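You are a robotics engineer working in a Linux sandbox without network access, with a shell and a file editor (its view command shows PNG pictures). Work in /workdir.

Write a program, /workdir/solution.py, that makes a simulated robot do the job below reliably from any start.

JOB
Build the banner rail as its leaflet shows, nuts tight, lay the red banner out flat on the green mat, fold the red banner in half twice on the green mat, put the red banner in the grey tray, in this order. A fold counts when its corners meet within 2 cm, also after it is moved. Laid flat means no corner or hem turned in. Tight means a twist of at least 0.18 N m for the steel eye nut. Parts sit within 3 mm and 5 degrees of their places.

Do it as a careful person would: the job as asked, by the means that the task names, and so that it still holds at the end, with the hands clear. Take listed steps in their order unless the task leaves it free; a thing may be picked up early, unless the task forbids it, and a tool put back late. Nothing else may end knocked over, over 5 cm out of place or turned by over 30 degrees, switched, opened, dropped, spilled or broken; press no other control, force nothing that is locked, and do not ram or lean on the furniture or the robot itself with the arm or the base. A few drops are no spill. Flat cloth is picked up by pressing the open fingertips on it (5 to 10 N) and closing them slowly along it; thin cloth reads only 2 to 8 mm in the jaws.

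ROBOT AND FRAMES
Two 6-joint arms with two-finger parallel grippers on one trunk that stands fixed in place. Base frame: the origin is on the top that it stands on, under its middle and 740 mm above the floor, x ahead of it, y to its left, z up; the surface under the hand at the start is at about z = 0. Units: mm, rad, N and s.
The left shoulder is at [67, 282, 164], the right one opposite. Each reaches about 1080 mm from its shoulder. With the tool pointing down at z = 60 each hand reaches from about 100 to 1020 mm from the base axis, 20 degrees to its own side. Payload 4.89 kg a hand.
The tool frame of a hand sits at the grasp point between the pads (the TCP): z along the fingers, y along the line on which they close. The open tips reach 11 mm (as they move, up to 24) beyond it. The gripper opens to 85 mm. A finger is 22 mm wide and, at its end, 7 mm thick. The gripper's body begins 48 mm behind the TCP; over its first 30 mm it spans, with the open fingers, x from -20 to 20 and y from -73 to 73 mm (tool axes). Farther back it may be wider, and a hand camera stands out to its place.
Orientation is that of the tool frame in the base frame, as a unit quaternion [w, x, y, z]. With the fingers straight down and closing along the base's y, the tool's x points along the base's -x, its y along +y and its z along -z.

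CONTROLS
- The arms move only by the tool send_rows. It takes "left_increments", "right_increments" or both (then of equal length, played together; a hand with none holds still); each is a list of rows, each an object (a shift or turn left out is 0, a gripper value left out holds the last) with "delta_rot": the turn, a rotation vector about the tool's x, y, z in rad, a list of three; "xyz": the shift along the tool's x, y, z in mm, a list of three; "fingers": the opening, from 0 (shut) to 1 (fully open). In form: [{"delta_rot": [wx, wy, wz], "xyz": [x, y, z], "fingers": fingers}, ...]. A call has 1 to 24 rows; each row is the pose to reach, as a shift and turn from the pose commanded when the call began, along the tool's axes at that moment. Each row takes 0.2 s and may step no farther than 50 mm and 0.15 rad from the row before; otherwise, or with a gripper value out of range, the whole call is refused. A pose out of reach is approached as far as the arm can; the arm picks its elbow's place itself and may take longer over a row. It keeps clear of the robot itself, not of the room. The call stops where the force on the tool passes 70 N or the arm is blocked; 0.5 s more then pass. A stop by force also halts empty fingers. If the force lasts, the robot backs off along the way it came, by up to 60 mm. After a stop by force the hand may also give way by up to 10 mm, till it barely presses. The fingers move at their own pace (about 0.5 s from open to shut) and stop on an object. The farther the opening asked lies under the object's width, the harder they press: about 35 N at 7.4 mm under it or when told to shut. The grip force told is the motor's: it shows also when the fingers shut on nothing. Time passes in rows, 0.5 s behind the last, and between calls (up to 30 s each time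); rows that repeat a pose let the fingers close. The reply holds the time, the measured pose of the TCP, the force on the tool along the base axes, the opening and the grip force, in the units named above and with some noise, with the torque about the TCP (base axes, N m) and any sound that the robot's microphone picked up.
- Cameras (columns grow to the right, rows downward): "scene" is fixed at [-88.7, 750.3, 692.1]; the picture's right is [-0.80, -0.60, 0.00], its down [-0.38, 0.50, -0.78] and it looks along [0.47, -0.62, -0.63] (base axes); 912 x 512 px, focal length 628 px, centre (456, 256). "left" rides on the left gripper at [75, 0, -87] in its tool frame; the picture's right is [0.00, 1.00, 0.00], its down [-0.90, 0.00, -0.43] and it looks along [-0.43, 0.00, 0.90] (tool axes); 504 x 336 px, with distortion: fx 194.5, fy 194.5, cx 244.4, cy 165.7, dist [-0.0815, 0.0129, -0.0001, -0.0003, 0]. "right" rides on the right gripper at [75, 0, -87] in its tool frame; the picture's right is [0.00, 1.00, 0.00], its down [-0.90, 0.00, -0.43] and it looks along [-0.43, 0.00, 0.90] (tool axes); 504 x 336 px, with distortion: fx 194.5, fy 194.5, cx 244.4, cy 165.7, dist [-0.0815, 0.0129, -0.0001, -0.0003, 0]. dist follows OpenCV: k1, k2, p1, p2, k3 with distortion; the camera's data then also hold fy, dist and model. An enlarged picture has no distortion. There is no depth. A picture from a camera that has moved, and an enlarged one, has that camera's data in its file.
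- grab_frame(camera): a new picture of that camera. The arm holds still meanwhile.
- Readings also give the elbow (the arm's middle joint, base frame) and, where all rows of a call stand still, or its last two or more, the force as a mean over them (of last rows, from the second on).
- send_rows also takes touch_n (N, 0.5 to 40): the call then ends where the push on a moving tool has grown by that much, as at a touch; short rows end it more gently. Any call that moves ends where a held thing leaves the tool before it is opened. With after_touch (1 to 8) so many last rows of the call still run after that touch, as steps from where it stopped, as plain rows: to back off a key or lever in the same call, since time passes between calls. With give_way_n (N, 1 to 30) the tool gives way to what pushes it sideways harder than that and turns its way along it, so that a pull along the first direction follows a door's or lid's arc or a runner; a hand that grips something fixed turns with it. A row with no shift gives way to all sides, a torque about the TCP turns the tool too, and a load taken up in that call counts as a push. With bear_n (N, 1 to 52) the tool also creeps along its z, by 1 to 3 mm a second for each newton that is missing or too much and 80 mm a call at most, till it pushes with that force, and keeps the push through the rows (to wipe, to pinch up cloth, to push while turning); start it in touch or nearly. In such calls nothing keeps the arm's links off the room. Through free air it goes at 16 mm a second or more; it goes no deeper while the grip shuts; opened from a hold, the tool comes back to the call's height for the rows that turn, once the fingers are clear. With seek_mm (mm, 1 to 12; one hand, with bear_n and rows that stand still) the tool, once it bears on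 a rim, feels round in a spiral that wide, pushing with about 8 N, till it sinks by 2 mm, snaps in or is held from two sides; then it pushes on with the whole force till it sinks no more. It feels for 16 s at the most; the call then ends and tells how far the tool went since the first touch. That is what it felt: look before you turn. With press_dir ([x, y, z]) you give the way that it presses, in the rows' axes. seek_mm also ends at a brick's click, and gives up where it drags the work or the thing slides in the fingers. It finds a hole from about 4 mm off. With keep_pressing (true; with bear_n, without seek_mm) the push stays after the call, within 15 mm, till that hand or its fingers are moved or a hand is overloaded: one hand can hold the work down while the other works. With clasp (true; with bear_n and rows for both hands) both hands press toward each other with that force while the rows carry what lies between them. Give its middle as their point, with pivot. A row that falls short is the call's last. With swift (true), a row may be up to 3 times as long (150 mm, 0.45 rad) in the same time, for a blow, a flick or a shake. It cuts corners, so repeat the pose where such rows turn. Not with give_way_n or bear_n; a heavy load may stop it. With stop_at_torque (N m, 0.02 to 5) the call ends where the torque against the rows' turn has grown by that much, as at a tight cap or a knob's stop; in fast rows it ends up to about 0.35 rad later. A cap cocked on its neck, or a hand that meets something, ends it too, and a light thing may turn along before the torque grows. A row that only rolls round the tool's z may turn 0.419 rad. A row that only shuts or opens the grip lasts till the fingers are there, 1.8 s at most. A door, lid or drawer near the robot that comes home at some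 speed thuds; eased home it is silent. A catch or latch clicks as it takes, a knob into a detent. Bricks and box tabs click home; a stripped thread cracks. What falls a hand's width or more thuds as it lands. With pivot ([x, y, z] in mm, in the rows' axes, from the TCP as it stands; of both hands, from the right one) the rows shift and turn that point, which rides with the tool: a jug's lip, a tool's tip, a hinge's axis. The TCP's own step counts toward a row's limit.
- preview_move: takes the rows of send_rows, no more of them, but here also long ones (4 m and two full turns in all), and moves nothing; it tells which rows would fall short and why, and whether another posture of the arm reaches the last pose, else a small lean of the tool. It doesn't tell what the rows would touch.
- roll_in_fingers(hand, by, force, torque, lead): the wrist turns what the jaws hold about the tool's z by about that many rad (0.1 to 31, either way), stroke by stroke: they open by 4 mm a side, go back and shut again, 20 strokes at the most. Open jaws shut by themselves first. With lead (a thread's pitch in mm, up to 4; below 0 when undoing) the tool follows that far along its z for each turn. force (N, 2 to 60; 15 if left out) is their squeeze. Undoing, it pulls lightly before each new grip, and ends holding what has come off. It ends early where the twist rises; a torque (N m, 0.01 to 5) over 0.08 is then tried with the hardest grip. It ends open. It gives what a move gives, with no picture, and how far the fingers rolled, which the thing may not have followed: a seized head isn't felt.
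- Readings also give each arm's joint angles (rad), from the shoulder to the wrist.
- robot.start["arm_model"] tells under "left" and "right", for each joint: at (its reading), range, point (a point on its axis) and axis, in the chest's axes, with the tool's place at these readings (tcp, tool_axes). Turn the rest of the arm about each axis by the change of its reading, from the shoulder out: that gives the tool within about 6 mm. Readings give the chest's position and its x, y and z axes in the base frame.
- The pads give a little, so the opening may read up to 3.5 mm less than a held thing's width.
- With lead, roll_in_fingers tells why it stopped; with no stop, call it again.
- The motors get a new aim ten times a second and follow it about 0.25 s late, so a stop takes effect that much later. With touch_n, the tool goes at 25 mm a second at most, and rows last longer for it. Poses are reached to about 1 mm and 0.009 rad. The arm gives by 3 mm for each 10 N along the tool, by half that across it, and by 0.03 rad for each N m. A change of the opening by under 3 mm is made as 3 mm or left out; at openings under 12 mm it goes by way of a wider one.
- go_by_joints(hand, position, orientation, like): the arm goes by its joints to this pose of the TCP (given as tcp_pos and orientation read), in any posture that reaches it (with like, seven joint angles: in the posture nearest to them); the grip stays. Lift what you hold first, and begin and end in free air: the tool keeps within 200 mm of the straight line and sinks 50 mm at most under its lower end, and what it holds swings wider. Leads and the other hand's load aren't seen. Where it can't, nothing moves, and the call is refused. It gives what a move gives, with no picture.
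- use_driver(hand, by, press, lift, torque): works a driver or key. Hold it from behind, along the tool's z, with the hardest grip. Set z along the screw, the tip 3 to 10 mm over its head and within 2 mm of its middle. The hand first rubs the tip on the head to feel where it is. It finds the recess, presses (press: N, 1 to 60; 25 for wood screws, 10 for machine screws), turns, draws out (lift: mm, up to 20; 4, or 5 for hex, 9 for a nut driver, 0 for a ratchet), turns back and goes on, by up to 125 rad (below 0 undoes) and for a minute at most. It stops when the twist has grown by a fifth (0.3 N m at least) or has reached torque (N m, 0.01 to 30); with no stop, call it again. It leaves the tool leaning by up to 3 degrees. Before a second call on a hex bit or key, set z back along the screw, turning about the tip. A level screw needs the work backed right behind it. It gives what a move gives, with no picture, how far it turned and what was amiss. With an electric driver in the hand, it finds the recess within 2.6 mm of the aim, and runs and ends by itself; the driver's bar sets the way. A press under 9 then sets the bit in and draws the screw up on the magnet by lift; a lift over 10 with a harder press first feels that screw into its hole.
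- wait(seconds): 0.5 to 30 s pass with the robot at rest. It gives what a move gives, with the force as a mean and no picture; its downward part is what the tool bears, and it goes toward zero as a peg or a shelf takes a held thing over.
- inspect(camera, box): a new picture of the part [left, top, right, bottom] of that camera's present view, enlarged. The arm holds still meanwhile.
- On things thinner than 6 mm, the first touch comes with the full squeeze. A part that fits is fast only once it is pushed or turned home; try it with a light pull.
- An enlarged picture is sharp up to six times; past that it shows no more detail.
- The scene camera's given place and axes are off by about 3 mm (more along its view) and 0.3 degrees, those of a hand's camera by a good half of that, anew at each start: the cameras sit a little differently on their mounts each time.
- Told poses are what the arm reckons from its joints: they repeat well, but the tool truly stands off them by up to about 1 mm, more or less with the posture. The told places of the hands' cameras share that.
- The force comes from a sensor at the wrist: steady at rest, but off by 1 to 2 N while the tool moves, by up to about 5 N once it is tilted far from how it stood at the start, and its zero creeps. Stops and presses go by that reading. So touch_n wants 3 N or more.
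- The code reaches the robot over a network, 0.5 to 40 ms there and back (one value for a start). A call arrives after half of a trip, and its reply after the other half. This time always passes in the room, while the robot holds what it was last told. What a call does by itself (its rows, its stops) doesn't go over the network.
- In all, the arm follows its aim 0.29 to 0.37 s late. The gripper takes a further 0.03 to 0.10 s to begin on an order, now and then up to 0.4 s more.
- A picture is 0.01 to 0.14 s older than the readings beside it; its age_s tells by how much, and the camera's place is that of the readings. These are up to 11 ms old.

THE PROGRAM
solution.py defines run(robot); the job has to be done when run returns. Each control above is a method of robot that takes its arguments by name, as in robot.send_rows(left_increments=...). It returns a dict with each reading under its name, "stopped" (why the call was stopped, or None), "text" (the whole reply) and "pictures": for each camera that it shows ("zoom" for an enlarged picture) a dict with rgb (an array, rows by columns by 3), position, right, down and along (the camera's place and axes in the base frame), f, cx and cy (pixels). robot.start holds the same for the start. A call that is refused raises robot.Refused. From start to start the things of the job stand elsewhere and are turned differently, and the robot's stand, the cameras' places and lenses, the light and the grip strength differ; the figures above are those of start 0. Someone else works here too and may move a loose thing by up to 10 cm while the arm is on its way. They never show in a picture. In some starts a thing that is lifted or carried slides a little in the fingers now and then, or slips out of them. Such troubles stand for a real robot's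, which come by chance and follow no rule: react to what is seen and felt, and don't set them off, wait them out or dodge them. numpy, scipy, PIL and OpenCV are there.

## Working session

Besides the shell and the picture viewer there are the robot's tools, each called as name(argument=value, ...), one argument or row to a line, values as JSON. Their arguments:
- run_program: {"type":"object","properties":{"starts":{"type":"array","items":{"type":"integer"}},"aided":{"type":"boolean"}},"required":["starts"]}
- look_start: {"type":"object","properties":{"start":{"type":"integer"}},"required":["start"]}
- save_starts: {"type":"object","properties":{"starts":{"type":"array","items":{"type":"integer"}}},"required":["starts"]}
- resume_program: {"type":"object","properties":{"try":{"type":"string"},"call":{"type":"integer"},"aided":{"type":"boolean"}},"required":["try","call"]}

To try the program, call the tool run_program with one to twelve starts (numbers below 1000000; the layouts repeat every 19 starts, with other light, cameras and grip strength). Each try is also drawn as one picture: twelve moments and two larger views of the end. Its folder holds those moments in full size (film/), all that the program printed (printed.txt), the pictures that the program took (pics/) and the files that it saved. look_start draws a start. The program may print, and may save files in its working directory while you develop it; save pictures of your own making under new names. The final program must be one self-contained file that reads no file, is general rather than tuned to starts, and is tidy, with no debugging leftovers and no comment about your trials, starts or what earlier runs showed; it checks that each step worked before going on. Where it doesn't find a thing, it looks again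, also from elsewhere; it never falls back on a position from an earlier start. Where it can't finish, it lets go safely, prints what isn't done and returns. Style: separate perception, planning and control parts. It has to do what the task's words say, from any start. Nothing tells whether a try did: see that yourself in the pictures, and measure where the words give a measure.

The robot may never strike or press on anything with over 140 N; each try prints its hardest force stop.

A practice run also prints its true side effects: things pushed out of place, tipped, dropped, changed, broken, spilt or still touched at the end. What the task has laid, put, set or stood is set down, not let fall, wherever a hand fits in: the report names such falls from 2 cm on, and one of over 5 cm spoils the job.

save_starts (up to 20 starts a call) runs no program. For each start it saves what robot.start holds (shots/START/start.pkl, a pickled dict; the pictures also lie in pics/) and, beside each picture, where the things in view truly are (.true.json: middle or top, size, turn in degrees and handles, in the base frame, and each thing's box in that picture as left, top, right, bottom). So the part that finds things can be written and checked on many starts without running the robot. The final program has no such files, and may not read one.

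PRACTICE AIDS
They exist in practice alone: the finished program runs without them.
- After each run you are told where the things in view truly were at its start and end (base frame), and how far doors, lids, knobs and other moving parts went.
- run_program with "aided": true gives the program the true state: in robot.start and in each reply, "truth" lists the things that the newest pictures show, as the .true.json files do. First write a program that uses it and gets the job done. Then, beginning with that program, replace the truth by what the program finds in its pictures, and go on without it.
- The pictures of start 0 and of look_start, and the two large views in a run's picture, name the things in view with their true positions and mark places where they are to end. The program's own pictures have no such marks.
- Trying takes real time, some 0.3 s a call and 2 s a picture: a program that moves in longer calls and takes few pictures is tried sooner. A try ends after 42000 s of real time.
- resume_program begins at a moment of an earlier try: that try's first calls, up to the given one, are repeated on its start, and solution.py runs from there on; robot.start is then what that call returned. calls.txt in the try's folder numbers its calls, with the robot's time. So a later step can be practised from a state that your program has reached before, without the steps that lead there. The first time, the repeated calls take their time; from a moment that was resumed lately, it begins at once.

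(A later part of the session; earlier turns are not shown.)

View /workdir/view/a.png

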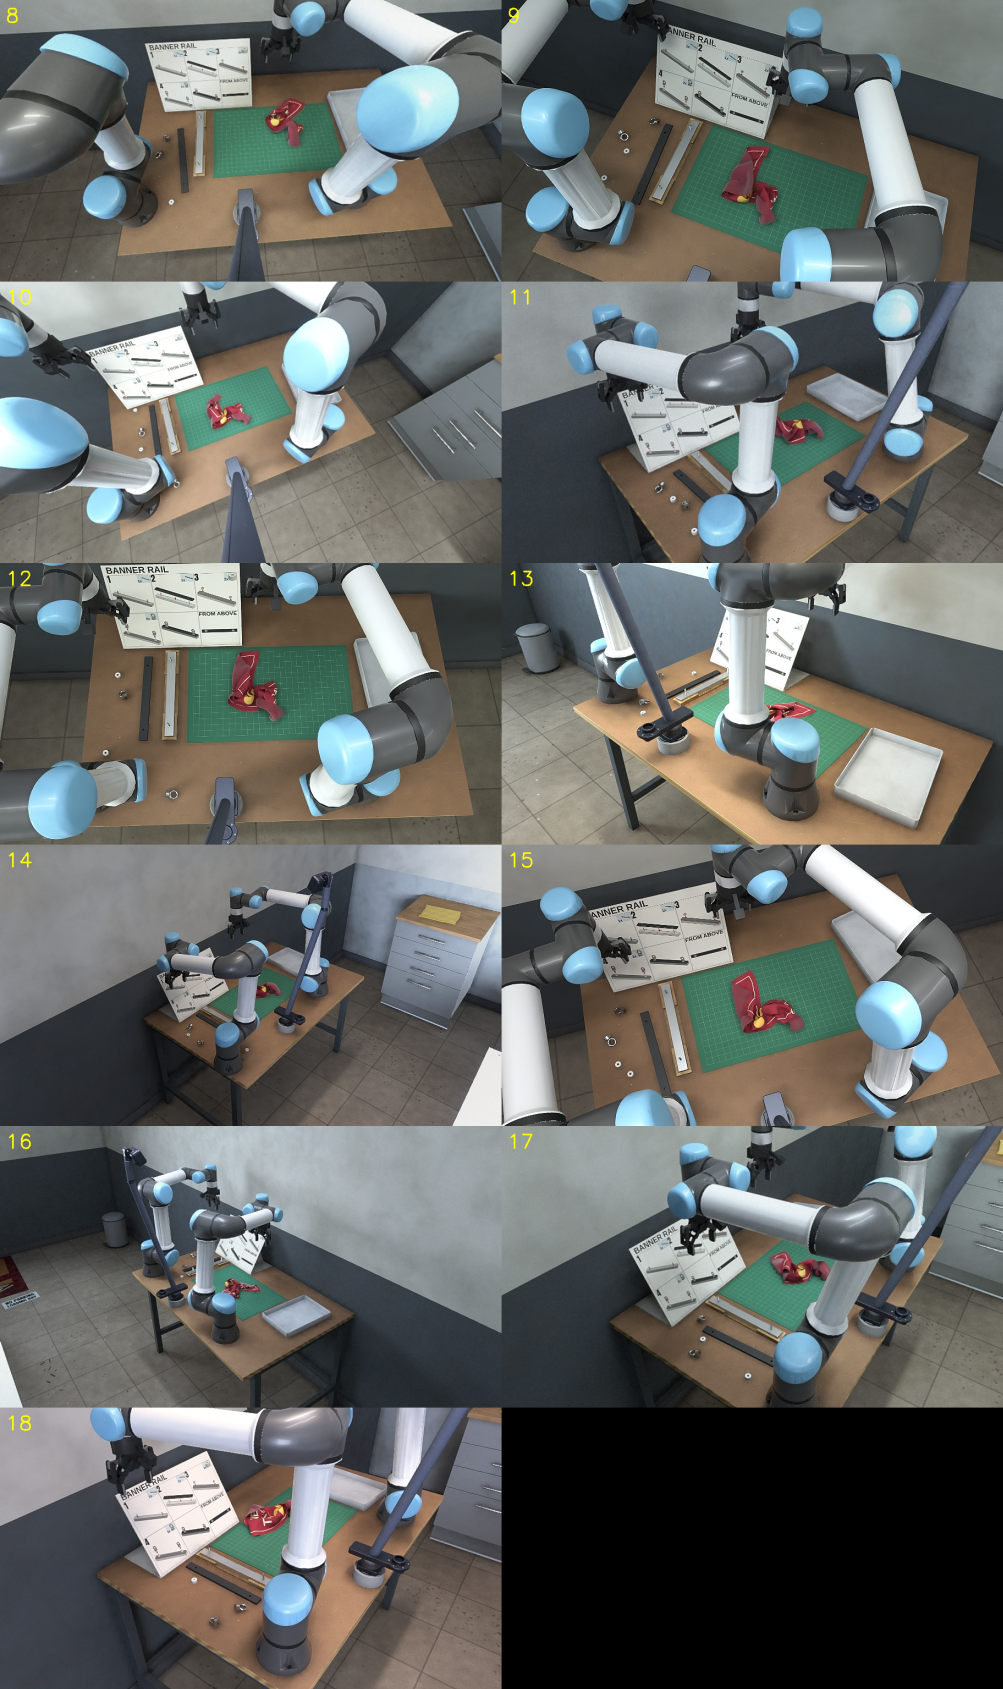

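```bash
mkdir -p /workdir/dev && cd /workdir && cat > dev/base0.py <<'EOF'
import math, time, pickle
import numpy as np, cv2
from scipy.spatial.transform import Rotation as Rot

def q2R(q): return Rot.from_quat([q[1],q[2],q[3],q[0]]).as_matrix()
def R2q(R):
    q=Rot.from_matrix(R).as_quat(); return [float(q[3]),float(q[0]),float(q[1]),float(q[2])]
DOWN=np.diag([-1.,1.,-1.])
def rz(a): return Rot.from_rotvec([0,0,a]).as_matrix()
def ry(a): return Rot.from_rotvec([0,a,0]).as_matrix()
def rx(a): return Rot.from_rotvec([a,0,0]).as_matrix()
def down(yaw=0.,pitch=0.): return rz(yaw)@ry(pitch)@DOWN
class Bot:
    def __init__(s,robot):
        s.r=robot; s.last=robot.start; s.n=0
    def pos(s,h): return np.array(s.last[h+'_tcp_pos'],float)
    def rot(s,h): return q2R(s.last[h+'_orientation'])
    def call(s,name,**k):
        r=getattr(s.r,name)(**k)
        if 'left_tcp_pos' in r: s.last=r
        return r
    def rows(s,h,p,R,f=None,step=40,turn=0.13,n=None):
        p0,R0=s.pos(h),s.rot(h)
        d=R0.T@(np.array(p,float)-p0); w=Rot.from_matrix(R0.T@R).as_rotvec()
        if n is None: n=max(1,math.ceil(np.linalg.norm(d)/step),math.ceil(np.linalg.norm(w)/turn))
        out=[]
        for i in range(1,n+1):
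            row={'xyz':(d*i/n).tolist(),'delta_rot':(w*i/n).tolist()}
            if f is not None: row['fingers']=f
            out.append(row)
        return out
    def move(s,h,p,R=None,f=None,step=40,**k):
        if R is None: R=s.rot(h)
        while True:
            rows=s.rows(h,p,R,f,step)
            r=s.call('send_rows',**{h+'_increments':rows[:24]},**k)
            if len(rows)<=24 or r['stopped']: break
        if r['stopped']: print('stopped',r['stopped'])
        return r
    def grab(s,cam): return s.r.grab_frame(camera=cam)
    def zoom(s,cam,box): return s.r.inspect(camera=cam,box=box)
EOF
cat dev/base0.py > solution.py; cat >> solution.py <<'EOF'
def run(robot):
    b=Bot(robot)
    t=time.time()
    r=b.move('right',[450,-150,350],down(0))
    print(r['text']); print(list(r.keys()), list(r['pictures'].keys()) if 'pictures' in r else None, time.time()-t)
    r=b.move('left',[400,200,330],down(0,-0.5))
    t=time.time()
    r=b.grab('left'); print(r['text'],list(r.keys()),time.time()-t)
    r=b.zoom('left',[120,20,380,200]); print(r['text'],{k:(v if k!='rgb' else v.shape) for k,v in r['pictures']['zoom'].items()},time.time()-t)
    r=b.move('left',[400,300,250],down(0,0.44))
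    b.grab('left')
    r=b.zoom('left',[0,0,504,336]); print({k:(v if k!='rgb' else v.shape) for k,v in r['pictures']['zoom'].items()})
    r=b.zoom('left',[160,100,330,200]); print({k:(v if k!='rgb' else v.shape) for k,v in r['pictures']['zoom'].items()})
    r=b.zoom('left',[200,100,260,200]); print({k:(v if k!='rgb' else v.shape) for k,v in r['pictures']['zoom'].items()})
    r=b.move('right',[380,-100,250],down(0,0.44))
    b.grab('right')
    r=b.zoom('right',[100,40,400,240])
    print(r['text'])
EOF
```

```text
(no output)
```

run_program(
  starts=[0],
  aided=true,
)

```text
start 0: the program ran to its end; ended at 7 s after 12 calls; force stops 0; side effects: none; picture: runs/002_start0/film.png
truly, at the start (base frame, mm): black clamp strip middle [348.0, 297.0, 5.0], turned 1.0 degrees; white nylon spacer middle [368.0, 423.0, 5.0], turned 15.0 degrees; steel eye nut middle [274.0, 437.0, 8.0], turned 161.0 degrees; steel eye nut middle [389.0, 364.0, 8.0], turned 29.0 degrees; red banner middle [347.0, -36.0, 23.0], its own corners [[218.0, -102.0, 4.0], [331.0, -54.0, 4.0], [498.0, -105.0, 4.0], [369.0, 24.0, 39.0]], 24% lying open; green mat top [372.0, -100.0, 3.0], turned -90.0 degrees; grey tray top [327.0, -535.0, 4.0], turned -103.0 degrees; banner rail leaflet middle [644.0, 200.0, 133.0], turned -90.0 degrees; banner rail middle [372.0, 235.0, 29.0], turned 0.0 degrees
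truly, at the end (base frame, mm): black clamp strip middle [348.0, 297.0, 5.0], turned 1.0 degrees; white nylon spacer middle [121.0, 293.0, 5.0], turned 81.0 degrees; white nylon spacer middle [368.0, 423.0, 5.0], turned 15.0 degrees; steel eye nut middle [274.0, 437.0, 8.0], turned 161.0 degrees; steel eye nut middle [389.0, 364.0, 8.0], turned 29.0 degrees; red banner middle [347.0, -36.0, 23.0], its own corners [[218.0, -102.0, 4.0], [331.0, -54.0, 4.0], [498.0, -105.0, 4.0], [369.0, 24.0, 39.0]], 24% lying open; green mat top [372.0, -100.0, 3.0], turned -90.0 degrees; grey tray top [327.0, -535.0, 4.0], turned -103.0 degrees; banner rail middle [372.0, 235.0, 29.0], turned 0.0 degrees; banner rail leaflet middle [644.0, 200.0, 133.0], turned -90.0 degrees
time_s: 1.5
left_tcp_pos: [468.9, 307.2, 340.7]
left_orientation: [0.0, 0.0, 1.0, -0.001]
left_ft_force: [0.2, 0.0, 0.1]
left_ft_torque: [0.01, 0.02, 0.01]
left_width: 85.2
left_grasp_force: 0.1
left_joint angles: [-0.054, -0.213, 0.0, 1.775, 1.562, 1.569, -0.052]
left_elbow: [-29.1, 408.1, 580.0]
right_tcp_pos: [449.4, -149.9, 349.9]
right_orientation: [0.001, -0.001, 1.0, 0.001]
right_ft_force: [0.4, 0.4, 0.1]
right_ft_torque: [-0.05, 0.07, 0.01]
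right_width: 85.2
right_grasp_force: 0.1
right_joint angles: [0.319, -0.089, 0.0, 1.649, 1.562, 1.569, 0.318]
right_elbow: [22.0, -424.9, 587.1]
right joints allow a turn about the tool's z of: [2.618, -3.316]
chest position: [0.0, -0.0, 164.1]
chest axes: [[1.0, -0.0001, 0.0], [0.0001, 1.0, 0.0], [0.0, 0.0, 1.0]]
['stopped', 'text', 'time_s', 'left_tcp_pos', 'left_orientation', 'left_ft_force', 'left_ft_torque', 'left_width', 'left_grasp_force', 'left_joint angles', 'left_elbow', 'right_tcp_pos', 'right_orientation', 'right_ft_force', 'right_ft_torque', 'right_width', 'right_grasp_force', 'right_joint angles', 'right_elbow', "right joints allow a turn about the tool's z of", 'chest position', 'chest axes', 'truth', 'pictures'] [] 4.968240022659302
taken ['stopped', 'text', 'taken', 'truth', 'pictures'] 1.1447489261627197
1.71 times; it has an f, cx and cy of its own {'position': array([291.9, 200.7, 370.9]), 'right': array([-0.0037,  1.    ,  0.0051]), 'down': array([ 0.5874, -0.0019,  0.8093]), 'along': array([ 0.8093,  0.006 , -0.5873]), 'f': 331.9, 'cx': 240.6, 'cy': 270.5, 'age_s': 0.05, 'rgb': (332, 504, 3)} 1.9663910865783691
{'position': array([369.1, 300.5, 360.5]), 'right': array([ 0.0015,  1.    , -0.0042]), 'down': array([ 0.9999, -0.0014,  0.0114]), 'along': array([ 0.0114, -0.0043, -0.9999]), 'f': 167.2, 'cx': 244.3, 'cy': 163.5, 'age_s': 0.049, 'rgb': (332, 504, 3)}
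{'position': array([369. , 300.6, 360.5]), 'right': array([ 0.0015,  1.    , -0.0041]), 'down': array([ 0.9999, -0.0015,  0.0114]), 'along': array([ 0.0114, -0.0041, -0.9999]), 'f': 562.6, 'cx': 250.0, 'cy': 212.6, 'age_s': 0.022, 'rgb': (332, 504, 3)}
{'position': array([369. , 300.6, 360.6]), 'right': array([ 0.0016,  1.    , -0.0041]), 'down': array([ 0.9999, -0.0015,  0.0115]), 'along': array([ 0.0115, -0.0041, -0.9999]), 'f': 638.5, 'cx': 299.9, 'cy': 218.5, 'age_s': 0.029, 'rgb': (332, 504, 3)}
1.53 times; it has an f, cx and cy of its own
```

```bash
cd /workdir; ls -R runs/002_start0 | head -60; cat runs/002_start0/calls.txt | cut -c1-250
cat > dev/sheet.py <<'EOF'
import sys,cv2,numpy as np,glob,os
def sheet(files,cols=3,scale=1.0,out='/workdir/view/a.png'):
    ims=[]
    for f in files:
        im=cv2.imread(f)
        if im is None: continue
        im=cv2.resize(im,(int(504*scale),int(504*scale*im.shape[0]/im.shape[1])),interpolation=cv2.INTER_AREA if scale<=1 else cv2.INTER_CUBIC)
        cv2.putText(im,os.path.basename(f)[:-4],(4,14),0,0.45,(0,255,255),1)
        ims.append(im)
    H=max(i.shape[0] for i in ims)
    ims=[np.pad(i,((0,H-i.shape[0]),(0,0),(0,0))) for i in ims]
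    while len(ims)%cols: ims.append(ims[0]*0)
    cv2.imwrite(out,np.vstack([np.hstack(ims[i:i+cols]) for i in range(0,len(ims),cols)]))
if __name__=='__main__':
    sheet(sys.argv[3:],int(sys.argv[1]),float(sys.argv[2]))
EOF
python3 dev/sheet.py 3 1.2 $(ls runs/002_start0/pics/*.png | grep -v 000_)
```

```text
runs/002_start0:
calls.txt
film
film.png
pics
printed.txt
solution.py

runs/002_start0/film:
00_0s.png
01_0s.png
02_0s.png
03_6s.png
04_6s.png
05_6s.png
06_6s.png
07_6s.png
08_6s.png
09_7s.png
10_7s.png
11_7s.png

runs/002_start0/pics:
000_left.json
000_left.png
000_right.json
000_right.png
000_scene.json
000_scene.png
003_left.json
003_left.png
004_zoom.json
004_zoom.png
007_left.json
007_left.png
008_zoom.json
008_zoom.png
009_zoom.json
009_zoom.png
010_zoom.json
010_zoom.png
012_right.json
012_right.png
013_zoom.json
013_zoom.png
1 1.5 s send_rows
2 3.1 s send_rows
3 3.1 s grab_frame
4 3.2 s inspect
5 5.5 s send_rows
6 5.5 s grab_frame
7 5.6 s inspect
8 5.6 s inspect
9 5.7 s inspect
10 7.2 s send_rows
11 7.3 s grab_frame
12 7.3 s inspect
```

View /workdir/view/a.png

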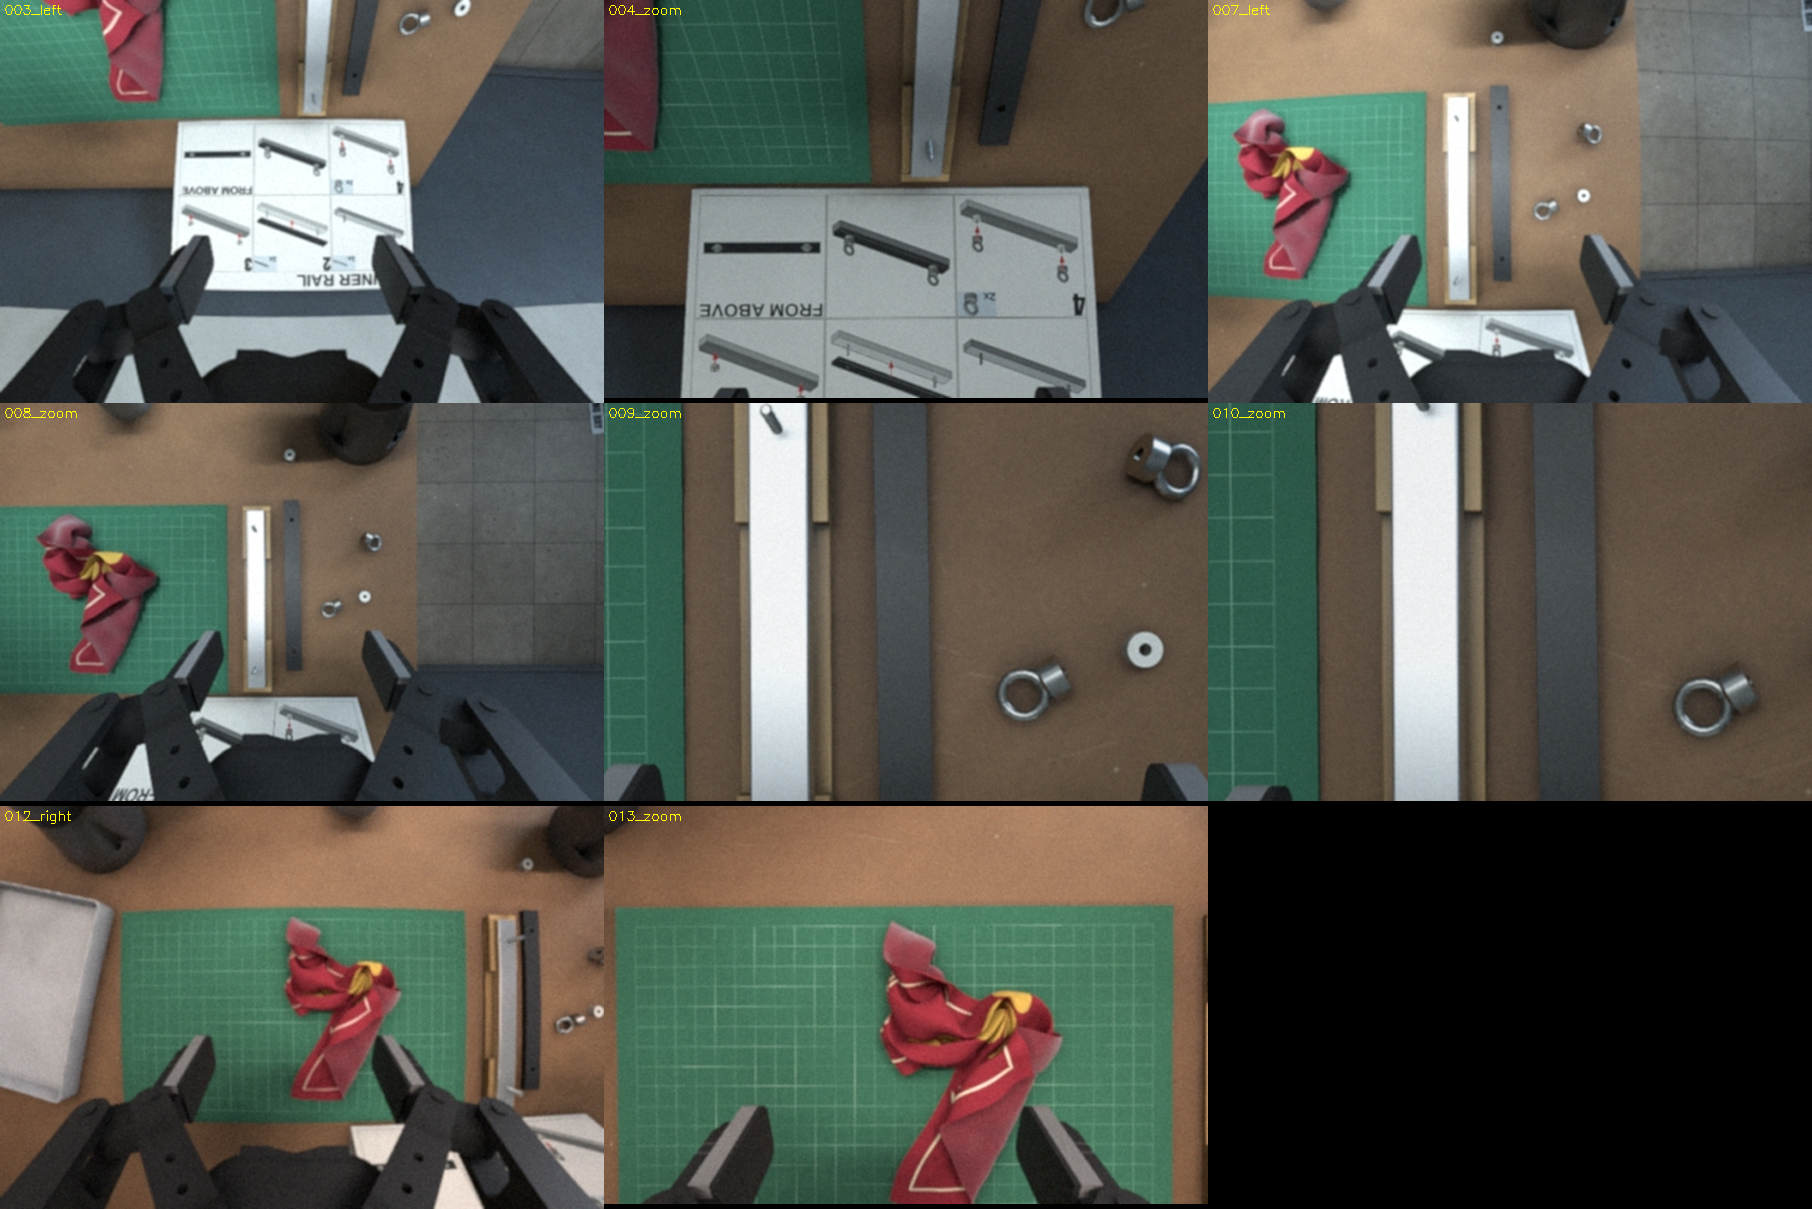

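```bash
cd /workdir; cat dev/base0.py > solution.py; cat >> solution.py <<'EOF'
def proj(pic,P):
    d=np.array(P,float)-pic['position']; z=d@pic['along']
    x,y=d@pic['right']/z,d@pic['down']/z
    if 'dist' in pic:
        k=pic['dist']; r2=x*x+y*y; s=1+k[0]*r2+k[1]*r2*r2; x,y=x*s,y*s
    return np.array([pic['cx']+pic['f']*x,pic['cy']+pic['f']*y])
CAM=np.array([75,0,-87.]); AL=np.array([-0.43,0,0.903])
def look(b,h,P,dist,yaw,pitch,half):
    R=down(yaw,pitch); p=np.array(P,float)-R@AL*dist-R@CAM
    t=time.time(); t0=b.last['time_s']
    b.move(h,p,R); print('move',time.time()-t,b.last['time_s']-t0)
    w=194.5*half/dist
    t=time.time()
    z=b.zoom(h,[244-w*1.5,166-w,244+w*1.5,166+w])['pictures']['zoom']
    print('zoom',time.time()-t,z['f'])
def run(robot):
    b=Bot(robot)
    b.move('right',[450,-250,350],down(0))
    for y in (340,200,60):
        for z,x in ((190,680),(75,600)):
            look(b,'left',[x,y,z],280,0,-0.3,65)
    look(b,'left',[389,364,8],200,0,0.44,30)
    look(b,'left',[389,364,8],180,-1.0,0.0,28)
    look(b,'left',[368,423,5],180,0,0.2,28)
    look(b,'left',[252,235,20],200,0,0.44,40)
    look(b,'left',[252,235,20],220,-1.57,-0.3,40)
    look(b,'left',[230,297,9],200,0,0.44,30)
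EOF
```

```text
(no output)
```

run_program(
  starts=[0],
)

```text
start 0: the program ran to its end; ended at 28 s after 25 calls; force stops 0; side effects: none; picture: runs/003_start0/film.png
truly, at the start (base frame, mm): black clamp strip middle [348.0, 297.0, 5.0], turned 1.0 degrees; white nylon spacer middle [368.0, 423.0, 5.0], turned 15.0 degrees; steel eye nut middle [274.0, 437.0, 8.0], turned 161.0 degrees; steel eye nut middle [389.0, 364.0, 8.0], turned 29.0 degrees; red banner middle [347.0, -36.0, 23.0], its own corners [[218.0, -102.0, 4.0], [331.0, -54.0, 4.0], [498.0, -105.0, 4.0], [369.0, 24.0, 39.0]], 24% lying open; green mat top [372.0, -100.0, 3.0], turned -90.0 degrees; grey tray top [327.0, -535.0, 4.0], turned -103.0 degrees; banner rail leaflet middle [644.0, 200.0, 133.0], turned -90.0 degrees; banner rail middle [372.0, 235.0, 29.0], turned 0.0 degrees
truly, at the end (base frame, mm): black clamp strip middle [348.0, 297.0, 5.0], turned 1.0 degrees; white nylon spacer middle [368.0, 423.0, 5.0], turned 15.0 degrees; steel eye nut middle [274.0, 437.0, 8.0], turned 161.0 degrees; steel eye nut middle [389.0, 364.0, 8.0], turned 29.0 degrees; red banner middle [347.0, -36.0, 23.0], its own corners [[218.0, -102.0, 4.0], [331.0, -54.0, 4.0], [498.0, -105.0, 4.0], [369.0, 24.0, 39.0]], 24% lying open; green mat top [372.0, -100.0, 3.0], turned -90.0 degrees; grey tray top [327.0, -535.0, 4.0], turned -103.0 degrees; banner rail middle [372.0, 235.0, 29.0], turned 0.0 degrees; banner rail leaflet middle [644.0, 200.0, 133.0], turned -90.0 degrees
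move 3.1837916374206543 1.6
zoom 0.8292675018310547 703.6
move 5.478009462356567 1.7000000000000002
zoom 1.2820124626159668 703.6
move 4.665836811065674 1.7000000000000002
zoom 0.7263314723968506 703.6
move 4.710047483444214 1.5999999999999996
zoom 0.8175075054168701 703.6
move 4.465646982192993 1.8000000000000007
zoom 1.2312207221984863 703.6
move 4.392712354660034 1.6999999999999993
zoom 0.816173791885376 703.6
move 8.22841215133667 2.5
zoom 0.9317464828491211 1098.4
move 8.279113054275513 2.6000000000000014
zoom 1.2785181999206543 1058.7
move 8.35435438156128 2.3999999999999986
zoom 0.8565802574157715 1058.7
move 6.22554874420166 2.0
zoom 0.8128707408905029 820.8
move 8.074727296829224 3.3999999999999986
zoom 1.2658579349517822 903.1
move 7.3735761642456055 3.1000000000000014
zoom 0.7499332427978516 1098.4
```

```bash
cd /workdir; d=$(ls -d runs/* | tail -1); python3 dev/sheet.py 3 1.2 $(ls $d/pics/*.png | grep -v 000_)
```

```text
(no output)
```

View /workdir/view/a.png

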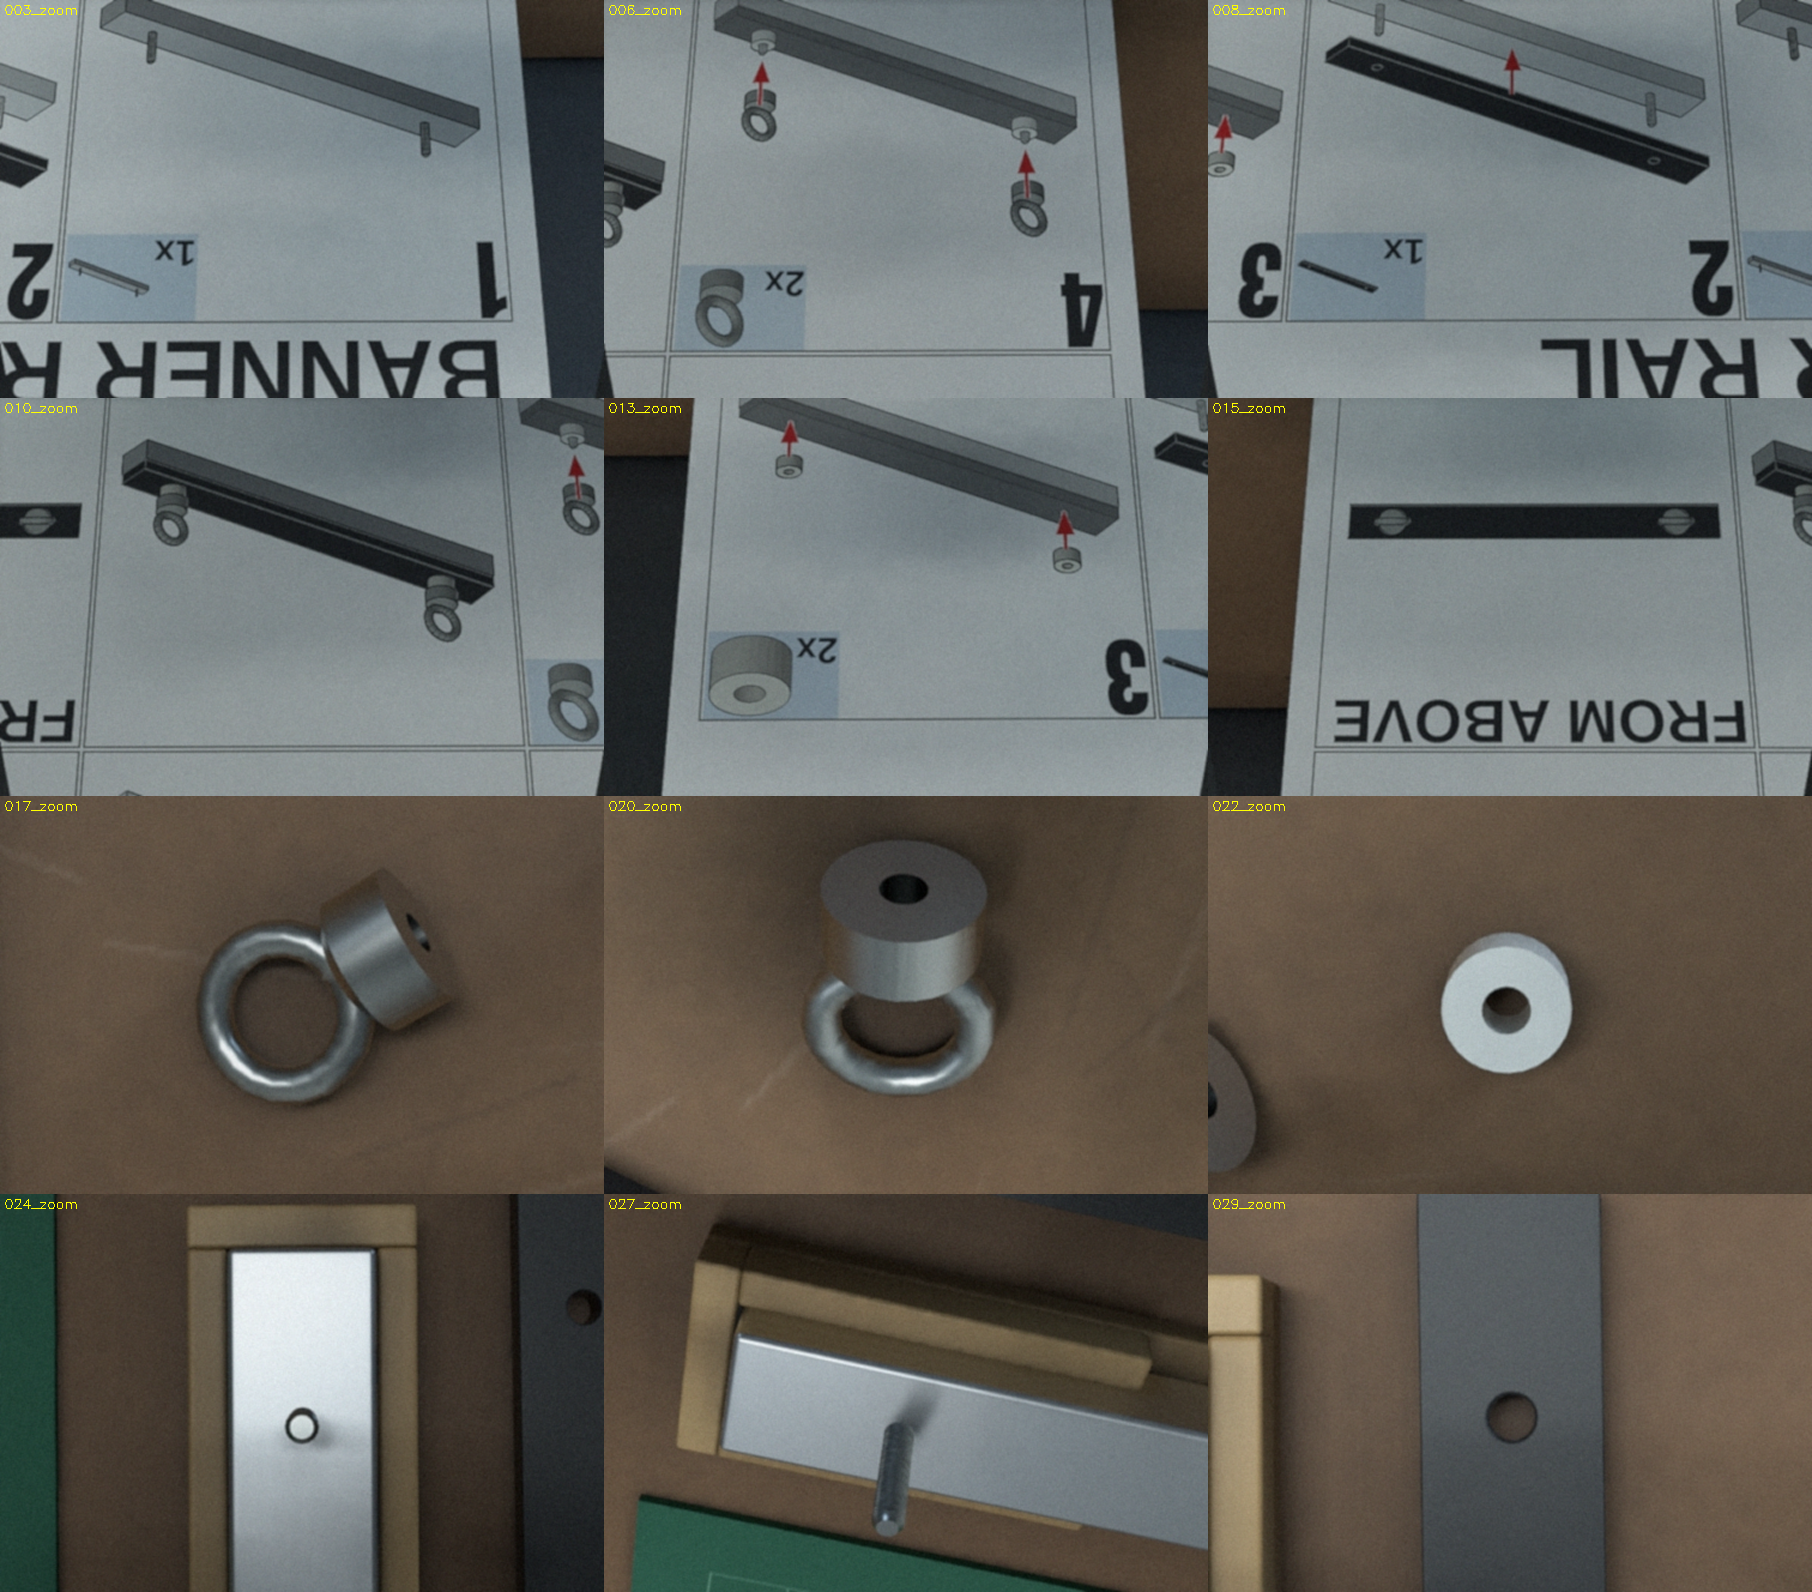

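```bash
cd /workdir; pip list 2>/dev/null | head -40; which gcc g++ cc; cat >> dev/base0.py <<'EOF'
def proj(pic,P):
    d=np.array(P,float)-pic['position']; z=d@pic['along']
    x,y=d@pic['right']/z,d@pic['down']/z
    if 'dist' in pic:
        k=pic['dist']; r2=x*x+y*y; s=1+k[0]*r2+k[1]*r2*r2; x,y=x*s,y*s
    return np.array([pic['cx']+pic['f']*x,pic['cy']+pic['f']*y])
CAM=np.array([75,0,-87.]); AL=np.array([-0.43,0,0.903])
def thing(r,name):
    tr=r['truth']; tr=tr['things'] if isinstance(tr,dict) else tr
    return [t for t in tr if t['name']==name]
def st(b,h,tag=''):
    r=b.last; print(tag,r['time_s'],h,r[h+'_tcp_pos'],'F',r[h+'_ft_force'],'w',r[h+'_width'],'g',r[h+'_grasp_force'],r['stopped'])
EOF
cat dev/base0.py > solution.py; cat >> solution.py <<'EOF'
def run(robot):
    b=Bot(robot); T=time.time()
    print(T)
    ban=thing(robot.start,'red banner')[0]; print(ban)
    C=np.array(ban['own_corners']); c=np.array(ban['centre'])
    k=np.argmax(np.linalg.norm((C-c)[:,:2],axis=1))
    u=(c-C[k])[:2]; u/=np.linalg.norm(u)
    p=np.r_[C[k][:2]+u*22,60]
    b.move('left',[350,330,330],down(0))
    yaw=math.atan2(u[1],u[0]); yaw=(yaw+math.pi/2)%math.pi-math.pi/2
    b.move('right',p+[0,0,100],down(yaw),f=0.45)
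    b.move('right',p-[0,0,15],down(yaw))
    b.grab('right')
    r=b.move('right',p-[0,0,50],touch_n=5); st(b,'right','touch'); print(r['text'][:300])
    r=b.call('send_rows',right_increments=[{'fingers':f} for f in np.linspace(0.45,0,10).tolist()]+[{'fingers':0}]*2,bear_n=7); st(b,'right','pinch'); print(r['text'][:300])
    b.grab('right')
    b.move('right',[p[0],p[1],100]); st(b,'right')
    b.grab('right')
    t=time.time();t0=b.last['time_s']
    b.move('right',[370,-100,560],down(0)); st(b,'right'); print('speed',time.time()-t,b.last['time_s']-t0)
    b.move('left',[330,250,330],down(-1.57,-1.13))
    r=b.grab('left'); print(thing(r,'red banner'))
    r=b.call('wait',seconds=2)
    r=b.zoom('left',[100,0,390,230]); print(thing(r,'red banner'))
    r=b.grab('scene')
    print(time.time()-T)
EOF
```

```text
which: no gcc in (/usr/local/sbin:/usr/local/bin:/usr/sbin:/usr/bin:/sbin:/bin)
which: no g++ in (/usr/local/sbin:/usr/local/bin:/usr/sbin:/usr/bin:/sbin:/bin)
which: no cc in (/usr/local/sbin:/usr/local/bin:/usr/sbin:/usr/bin:/sbin:/bin)
```

run_program(
  starts=[0,1,4],
  aided=true,
)

```text
start 0: the program ran to its end; ended at 20 s after 15 calls; force stops 0; side effects: banner is still touched; picture: runs/004_start0/film.png
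truly, at the start (base frame, mm): black clamp strip middle [348.0, 297.0, 5.0], turned 1.0 degrees; white nylon spacer middle [368.0, 423.0, 5.0], turned 15.0 degrees; steel eye nut middle [274.0, 437.0, 8.0], turned 161.0 degrees; steel eye nut middle [389.0, 364.0, 8.0], turned 29.0 degrees; red banner middle [347.0, -36.0, 23.0], its own corners [[218.0, -102.0, 4.0], [331.0, -54.0, 4.0], [498.0, -105.0, 4.0], [369.0, 24.0, 39.0]], 24% lying open; green mat top [372.0, -100.0, 3.0], turned -90.0 degrees; grey tray top [327.0, -535.0, 4.0], turned -103.0 degrees; banner rail leaflet middle [644.0, 200.0, 133.0], turned -90.0 degrees; banner rail middle [372.0, 235.0, 29.0], turned 0.0 degrees
truly, at the end (base frame, mm): black clamp strip middle [348.0, 297.0, 5.0], turned 1.0 degrees; white nylon spacer middle [121.0, 293.0, 5.0], turned 81.0 degrees; white nylon spacer middle [368.0, 423.0, 5.0], turned 15.0 degrees; steel eye nut middle [274.0, 437.0, 8.0], turned 161.0 degrees; steel eye nut middle [389.0, 364.0, 8.0], turned 29.0 degrees; red banner middle [332.0, -92.0, 321.0], its own corners [[339.0, -53.0, 86.0], [372.0, -131.0, 166.0], [392.0, -98.0, 534.0], [298.0, -43.0, 321.0]], 10% lying open; green mat top [372.0, -100.0, 3.0], turned -90.0 degrees; grey tray top [327.0, -535.0, 4.0], turned -103.0 degrees; banner rail middle [372.0, 235.0, 29.0], turned 0.0 degrees; banner rail leaflet middle [644.0, 200.0, 133.0], turned -90.0 degrees
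1798673246.6940007
{'name': 'red banner', 'centre': [347.0, -36.0, 23.0], 'corners': [[218.0, -102.0, 4.0], [498.0, -105.0, 4.0], [498.0, -25.0, 15.0], [326.0, 53.0, 6.0]], 'top_z': 63.0, 'own_corners': [[218.0, -102.0, 4.0], [331.0, -54.0, 4.0], [498.0, -105.0, 4.0], [369.0, 24.0, 39.0]], 'lies_open': 0.24}
stopped stopped in row 1 (right hand): the force on the tool changed by as much as was asked; the commanded pose now lies on the row's line, as far along as the tool got
touch 6.3 right [478.2, -95.6, 27.0] F [-0.1, -0.3, 1.4] w 38.0 g 0.0 stopped in row 1 (right hand): the force on the tool changed by as much as was asked; the commanded pose now lies on the row's line, as far along as the tool got
time_s: 6.3
left_tcp_pos: [350.0, 330.4, 329.9]
left_orientation: [0.0, 0.0, 1.0, 0.0]
left_ft_force: [0.7, -0.4, 0.1]
left_ft_torque: [0.09, 0.09, 0.01]
left_width: 85.2
left_grasp_force: 0.1
left_joint angles: [-0.159, -0.538, 0.0, 1.998, 1.463, 1.571, -0.157]
left_elbow: [-153.9, 379.0, 528.9]
ri
pinch 9.6 right [479.1, -95.6, 28.3] F [1.2, 1.0, 7.7] w 2.0 g 35.2 None
time_s: 9.6
left_tcp_pos: [350.0, 330.4, 330.0]
left_orientation: [0.0, 0.0, 1.0, 0.0]
left_ft_force: [0.7, -0.1, 0.2]
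left_mean force: [0.71, -0.24, 0.13]
left_ft_torque: [0.05, 0.08, 0.0]
left_width: 85.2
left_grasp_force: 0.2
left_joint angles: [-0.159, -0.538, 0.0, 1.998, 1.463, 1.571, -0.157]
l
 10.8 right [477.1, -96.0, 97.3] F [0.0, 0.3, -0.5] w 2.0 g 34.7 None
 14.0 right [368.9, -97.4, 559.4] F [0.3, 0.4, -0.5] w 2.0 g 35.1 None
speed 23.16315507888794 3.1999999999999993
[{'name': 'red banner', 'centre': [333.0, -93.0, 321.0], 'corners': [[270.0, -82.0, 136.0], [317.0, -159.0, 164.0], [397.0, -109.0, 253.0], [339.0, -39.0, 467.0]], 'top_z': 549.0, 'own_corners': [[341.0, -54.0, 86.0], [375.0, -131.0, 166.0], [392.0, -98.0, 534.0], [298.0, -44.0, 321.0]], 'lies_open': 0.1}]
[{'name': 'red banner', 'centre': [332.0, -92.0, 321.0], 'corners': [[268.0, -78.0, 137.0], [312.0, -157.0, 164.0], [390.0, -125.0, 242.0], [340.0, -39.0, 467.0]], 'top_z': 549.0, 'own_corners': [[339.0, -53.0, 86.0], [372.0, -131.0, 166.0], [392.0, -98.0, 534.0], [298.0, -43.0, 321.0]], 'lies_open': 0.1}]
148.9032702445984

start 1: the program ran to its end; ended at 26 s after 15 calls; force stops 0; side effects: none; picture: runs/004_start1/film.png
truly, at the start (base frame, mm): black clamp strip middle [274.0, 326.0, 5.0], turned 2.0 degrees; white nylon spacer middle [481.0, 351.0, 5.0], turned 51.0 degrees; white nylon spacer middle [385.0, 391.0, 5.0], turned -67.0 degrees; steel eye nut middle [267.0, 393.0, 8.0], turned -107.0 degrees; red banner middle [366.0, -69.0, 24.0], its own corners [[283.0, -182.0, 4.0], [388.0, -138.0, 4.0], [530.0, -93.0, 4.0], [363.0, -4.0, 37.0]], 23% lying open; green mat top [372.0, -100.0, 3.0], turned -90.0 degrees; grey tray top [387.0, -535.0, 4.0], turned -96.0 degrees; banner rail leaflet middle [648.0, 215.0, 133.0], turned -91.0 degrees
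truly, at the end (base frame, mm): black clamp strip middle [274.0, 326.0, 5.0], turned 2.0 degrees; white nylon spacer middle [481.0, 351.0, 5.0], turned 51.0 degrees; white nylon spacer middle [385.0, 391.0, 5.0], turned -67.0 degrees; steel eye nut middle [201.0, 441.0, 8.0], turned -91.0 degrees; steel eye nut middle [267.0, 393.0, 8.0], turned -107.0 degrees; red banner middle [369.0, -72.0, 23.0], its own corners [[283.0, -182.0, 4.0], [388.0, -138.0, 4.0], [519.0, -127.0, 4.0], [377.0, 1.0, 29.0]], 24% lying open; green mat top [372.0, -100.0, 3.0], turned -90.0 degrees; grey tray top [387.0, -535.0, 4.0], turned -96.0 degrees; banner rail middle [372.0, 235.0, 29.0], turned 0.0 degrees; banner rail leaflet middle [648.0, 215.0, 133.0], turned -91.0 degrees
1798673247.2865992
{'name': 'red banner', 'centre': [366.0, -69.0, 24.0], 'corners': [[309.0, 8.0, 6.0], [283.0, -182.0, 4.0], [530.0, -93.0, 4.0], [507.0, -28.0, 6.0]], 'top_z': 63.0, 'own_corners': [[283.0, -182.0, 4.0], [388.0, -138.0, 4.0], [530.0, -93.0, 4.0], [363.0, -4.0, 37.0]], 'lies_open': 0.23}
stopped stopped in row 1 (right hand): the force on the tool changed by as much as was asked; the commanded pose now lies on the row's line, as far along as the tool got
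touch 6.9 right [508.4, -89.3, 27.0] F [-0.3, -0.4, 2.4] w 38.3 g 0.2 stopped in row 1 (right hand): the force on the tool changed by as much as was asked; the commanded pose now lies on the row's line, as far along as the tool got
time_s: 6.9
left_tcp_pos: [350.3, 330.3, 329.6]
left_orientation: [0.0, 0.0, 1.0, 0.0]
left_ft_force: [0.4, 0.1, 0.6]
left_ft_torque: [-0.01, 0.04, 0.0]
left_width: 85.1
left_grasp_force: 0.0
left_joint angles: [-0.157, -0.536, 0.0, 1.998, 1.463, 1.571, -0.157]
left_elbow: [-152.9, 379.2, 528.8]
rig
pinch 15.6 right [508.9, -89.6, 28.8] F [1.2, 0.0, 7.3] w 8.8 g 37.1 None
time_s: 15.6
left_tcp_pos: [350.3, 330.3, 329.6]
left_orientation: [0.0, 0.0, 1.0, 0.0]
left_ft_force: [0.3, 0.1, 0.7]
left_mean force: [0.36, 0.16, 0.52]
left_ft_torque: [0.0, 0.04, 0.0]
left_width: 85.1
left_grasp_force: 0.2
left_joint angles: [-0.157, -0.536, 0.0, 1.998, 1.463, 1.571, -0.157]
lef
stopped stopped in row 2 (right hand): the held thing left the tool; the commanded pose is now the measured one
 16.8 right [507.2, -90.0, 97.2] F [-0.2, 0.5, -0.1] w 0.0 g 0.0 stopped in row 2 (right hand): the held thing left the tool; the commanded pose is now the measured one
 20.1 right [369.9, -99.6, 559.8] F [-0.3, 0.5, 0.0] w 0.0 g 0.1 None
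speed 13.460110664367676 3.3000000000000007
[{'name': 'red banner', 'centre': [369.0, -72.0, 23.0], 'corners': [[315.0, 12.0, 10.0], [283.0, -182.0, 4.0], [519.0, -127.0, 4.0], [506.0, -44.0, 5.0]], 'top_z': 64.0, 'own_corners': [[283.0, -182.0, 4.0], [388.0, -138.0, 4.0], [519.0, -127.0, 4.0], [377.0, 1.0, 29.0]], 'lies_open': 0.24}]
[{'name': 'red banner', 'centre': [369.0, -72.0, 23.0], 'corners': [[315.0, 12.0, 10.0], [283.0, -182.0, 4.0], [519.0, -127.0, 4.0], [506.0, -44.0, 5.0]], 'top_z': 64.0, 'own_corners': [[283.0, -182.0, 4.0], [388.0, -138.0, 4.0], [519.0, -127.0, 4.0], [377.0, 1.0, 29.0]], 'lies_open': 0.24}]
166.47173166275024

start 4: the program ran to its end; ended at 25 s after 15 calls; force stops 0; side effects: banner is still touched; picture: runs/004_start4/film.png
truly, at the start (base frame, mm): black clamp strip middle [284.0, 264.0, 5.0], turned 1.0 degrees; white nylon spacer middle [377.0, 425.0, 5.0], turned -130.0 degrees; steel eye nut middle [263.0, 392.0, 8.0], turned 166.0 degrees; steel eye nut middle [450.0, 377.0, 8.0], turned 155.0 degrees; red banner middle [323.0, -114.0, 22.0], its own corners [[215.0, -198.0, 4.0], [311.0, -188.0, 4.0], [486.0, -181.0, 4.0], [342.0, -17.0, 4.0]], 33% lying open; green mat top [322.0, -150.0, 3.0], turned -90.0 degrees; grey tray top [346.0, -604.0, 4.0], turned -77.0 degrees; banner rail leaflet middle [600.0, 178.0, 133.0], turned -91.0 degrees; banner rail middle [322.0, 185.0, 29.0], turned 0.0 degrees
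truly, at the end (base frame, mm): black clamp strip middle [284.0, 264.0, 5.0], turned 1.0 degrees; white nylon spacer middle [188.0, 314.0, 5.0], turned 52.0 degrees; white nylon spacer middle [377.0, 425.0, 5.0], turned -130.0 degrees; steel eye nut middle [263.0, 392.0, 8.0], turned 166.0 degrees; steel eye nut middle [450.0, 377.0, 8.0], turned 155.0 degrees; red banner middle [334.0, -98.0, 320.0], its own corners [[296.0, -69.0, 85.0], [382.0, -82.0, 178.0], [395.0, -102.0, 536.0], [362.0, -106.0, 297.0]], 10% lying open; green mat top [322.0, -150.0, 3.0], turned -90.0 degrees; grey tray top [346.0, -604.0, 4.0], turned -77.0 degrees; banner rail middle [322.0, 185.0, 29.0], turned 0.0 degrees; banner rail leaflet middle [600.0, 178.0, 133.0], turned -91.0 degrees
1798673250.2200487
{'name': 'red banner', 'centre': [323.0, -114.0, 22.0], 'corners': [[200.0, -149.0, 18.0], [210.0, -196.0, 20.0], [486.0, -181.0, 4.0], [443.0, -14.0, 10.0]], 'top_z': 76.0, 'own_corners': [[215.0, -198.0, 4.0], [311.0, -188.0, 4.0], [486.0, -181.0, 4.0], [342.0, -17.0, 4.0]], 'lies_open': 0.33}
stopped stopped in row 1 (right hand): the force on the tool changed by as much as was asked; the commanded pose now lies on the row's line, as far along as the tool got
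touch 6.2 right [466.4, -171.6, 27.4] F [0.2, -0.2, 1.8] w 38.1 g 0.2 stopped in row 1 (right hand): the force on the tool changed by as much as was asked; the commanded pose now lies on the row's line, as far along as the tool got
time_s: 6.2
left_tcp_pos: [350.2, 330.2, 330.1]
left_orientation: [0.0, 0.0, 1.0, 0.0]
left_ft_force: [0.1, -0.1, 0.0]
left_ft_torque: [0.02, 0.02, 0.0]
left_width: 85.3
left_grasp_force: 0.0
left_joint angles: [-0.155, -0.536, 0.0, 1.998, 1.461, 1.571, -0.155]
left_elbow: [-153.1, 378.9, 529.0]
rig
pinch 14.4 right [467.0, -172.1, 28.4] F [-2.1, -1.2, 8.5] w 2.4 g 18.0 None
time_s: 14.4
left_tcp_pos: [350.1, 330.2, 330.1]
left_orientation: [0.0, 0.0, 1.0, 0.0]
left_ft_force: [0.1, 0.1, 0.0]
left_mean force: [0.16, 0.13, 0.02]
left_ft_torque: [-0.01, 0.02, 0.01]
left_width: 85.3
left_grasp_force: 0.0
left_joint angles: [-0.155, -0.536, 0.0, 1.998, 1.461, 1.571, -0.155]

 15.4 right [465.1, -172.9, 97.1] F [-0.5, 0.0, -0.4] w 2.4 g 17.6 None
 18.4 right [371.8, -101.2, 560.3] F [0.0, 0.0, -0.5] w 2.4 g 17.7 None
speed 30.010392427444458 2.9999999999999982
[{'name': 'red banner', 'centre': [335.0, -96.0, 320.0], 'corners': [[262.0, -89.0, 122.0], [325.0, -153.0, 158.0], [401.0, -63.0, 228.0], [372.0, -40.0, 189.0]], 'top_z': 549.0, 'own_corners': [[306.0, -55.0, 85.0], [389.0, -90.0, 179.0], [395.0, -102.0, 536.0], [361.0, -110.0, 296.0]], 'lies_open': 0.1}]
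[{'name': 'red banner', 'centre': [334.0, -98.0, 320.0], 'corners': [[260.0, -111.0, 122.0], [335.0, -157.0, 159.0], [395.0, -102.0, 536.0], [355.0, -36.0, 188.0]], 'top_z': 549.0, 'own_corners': [[296.0, -69.0, 85.0], [383.0, -81.0, 178.0], [395.0, -102.0, 536.0], [362.0, -106.0, 297.0]], 'lies_open': 0.1}]
209.0622854232788
```

```bash
cd /workdir; python3 dev/sheet.py 6 0.62 $(for d in $(ls -d runs/* | tail -3); do ls $d/pics/*.png | grep -v 000_; done)
```

```text
(no output)
```

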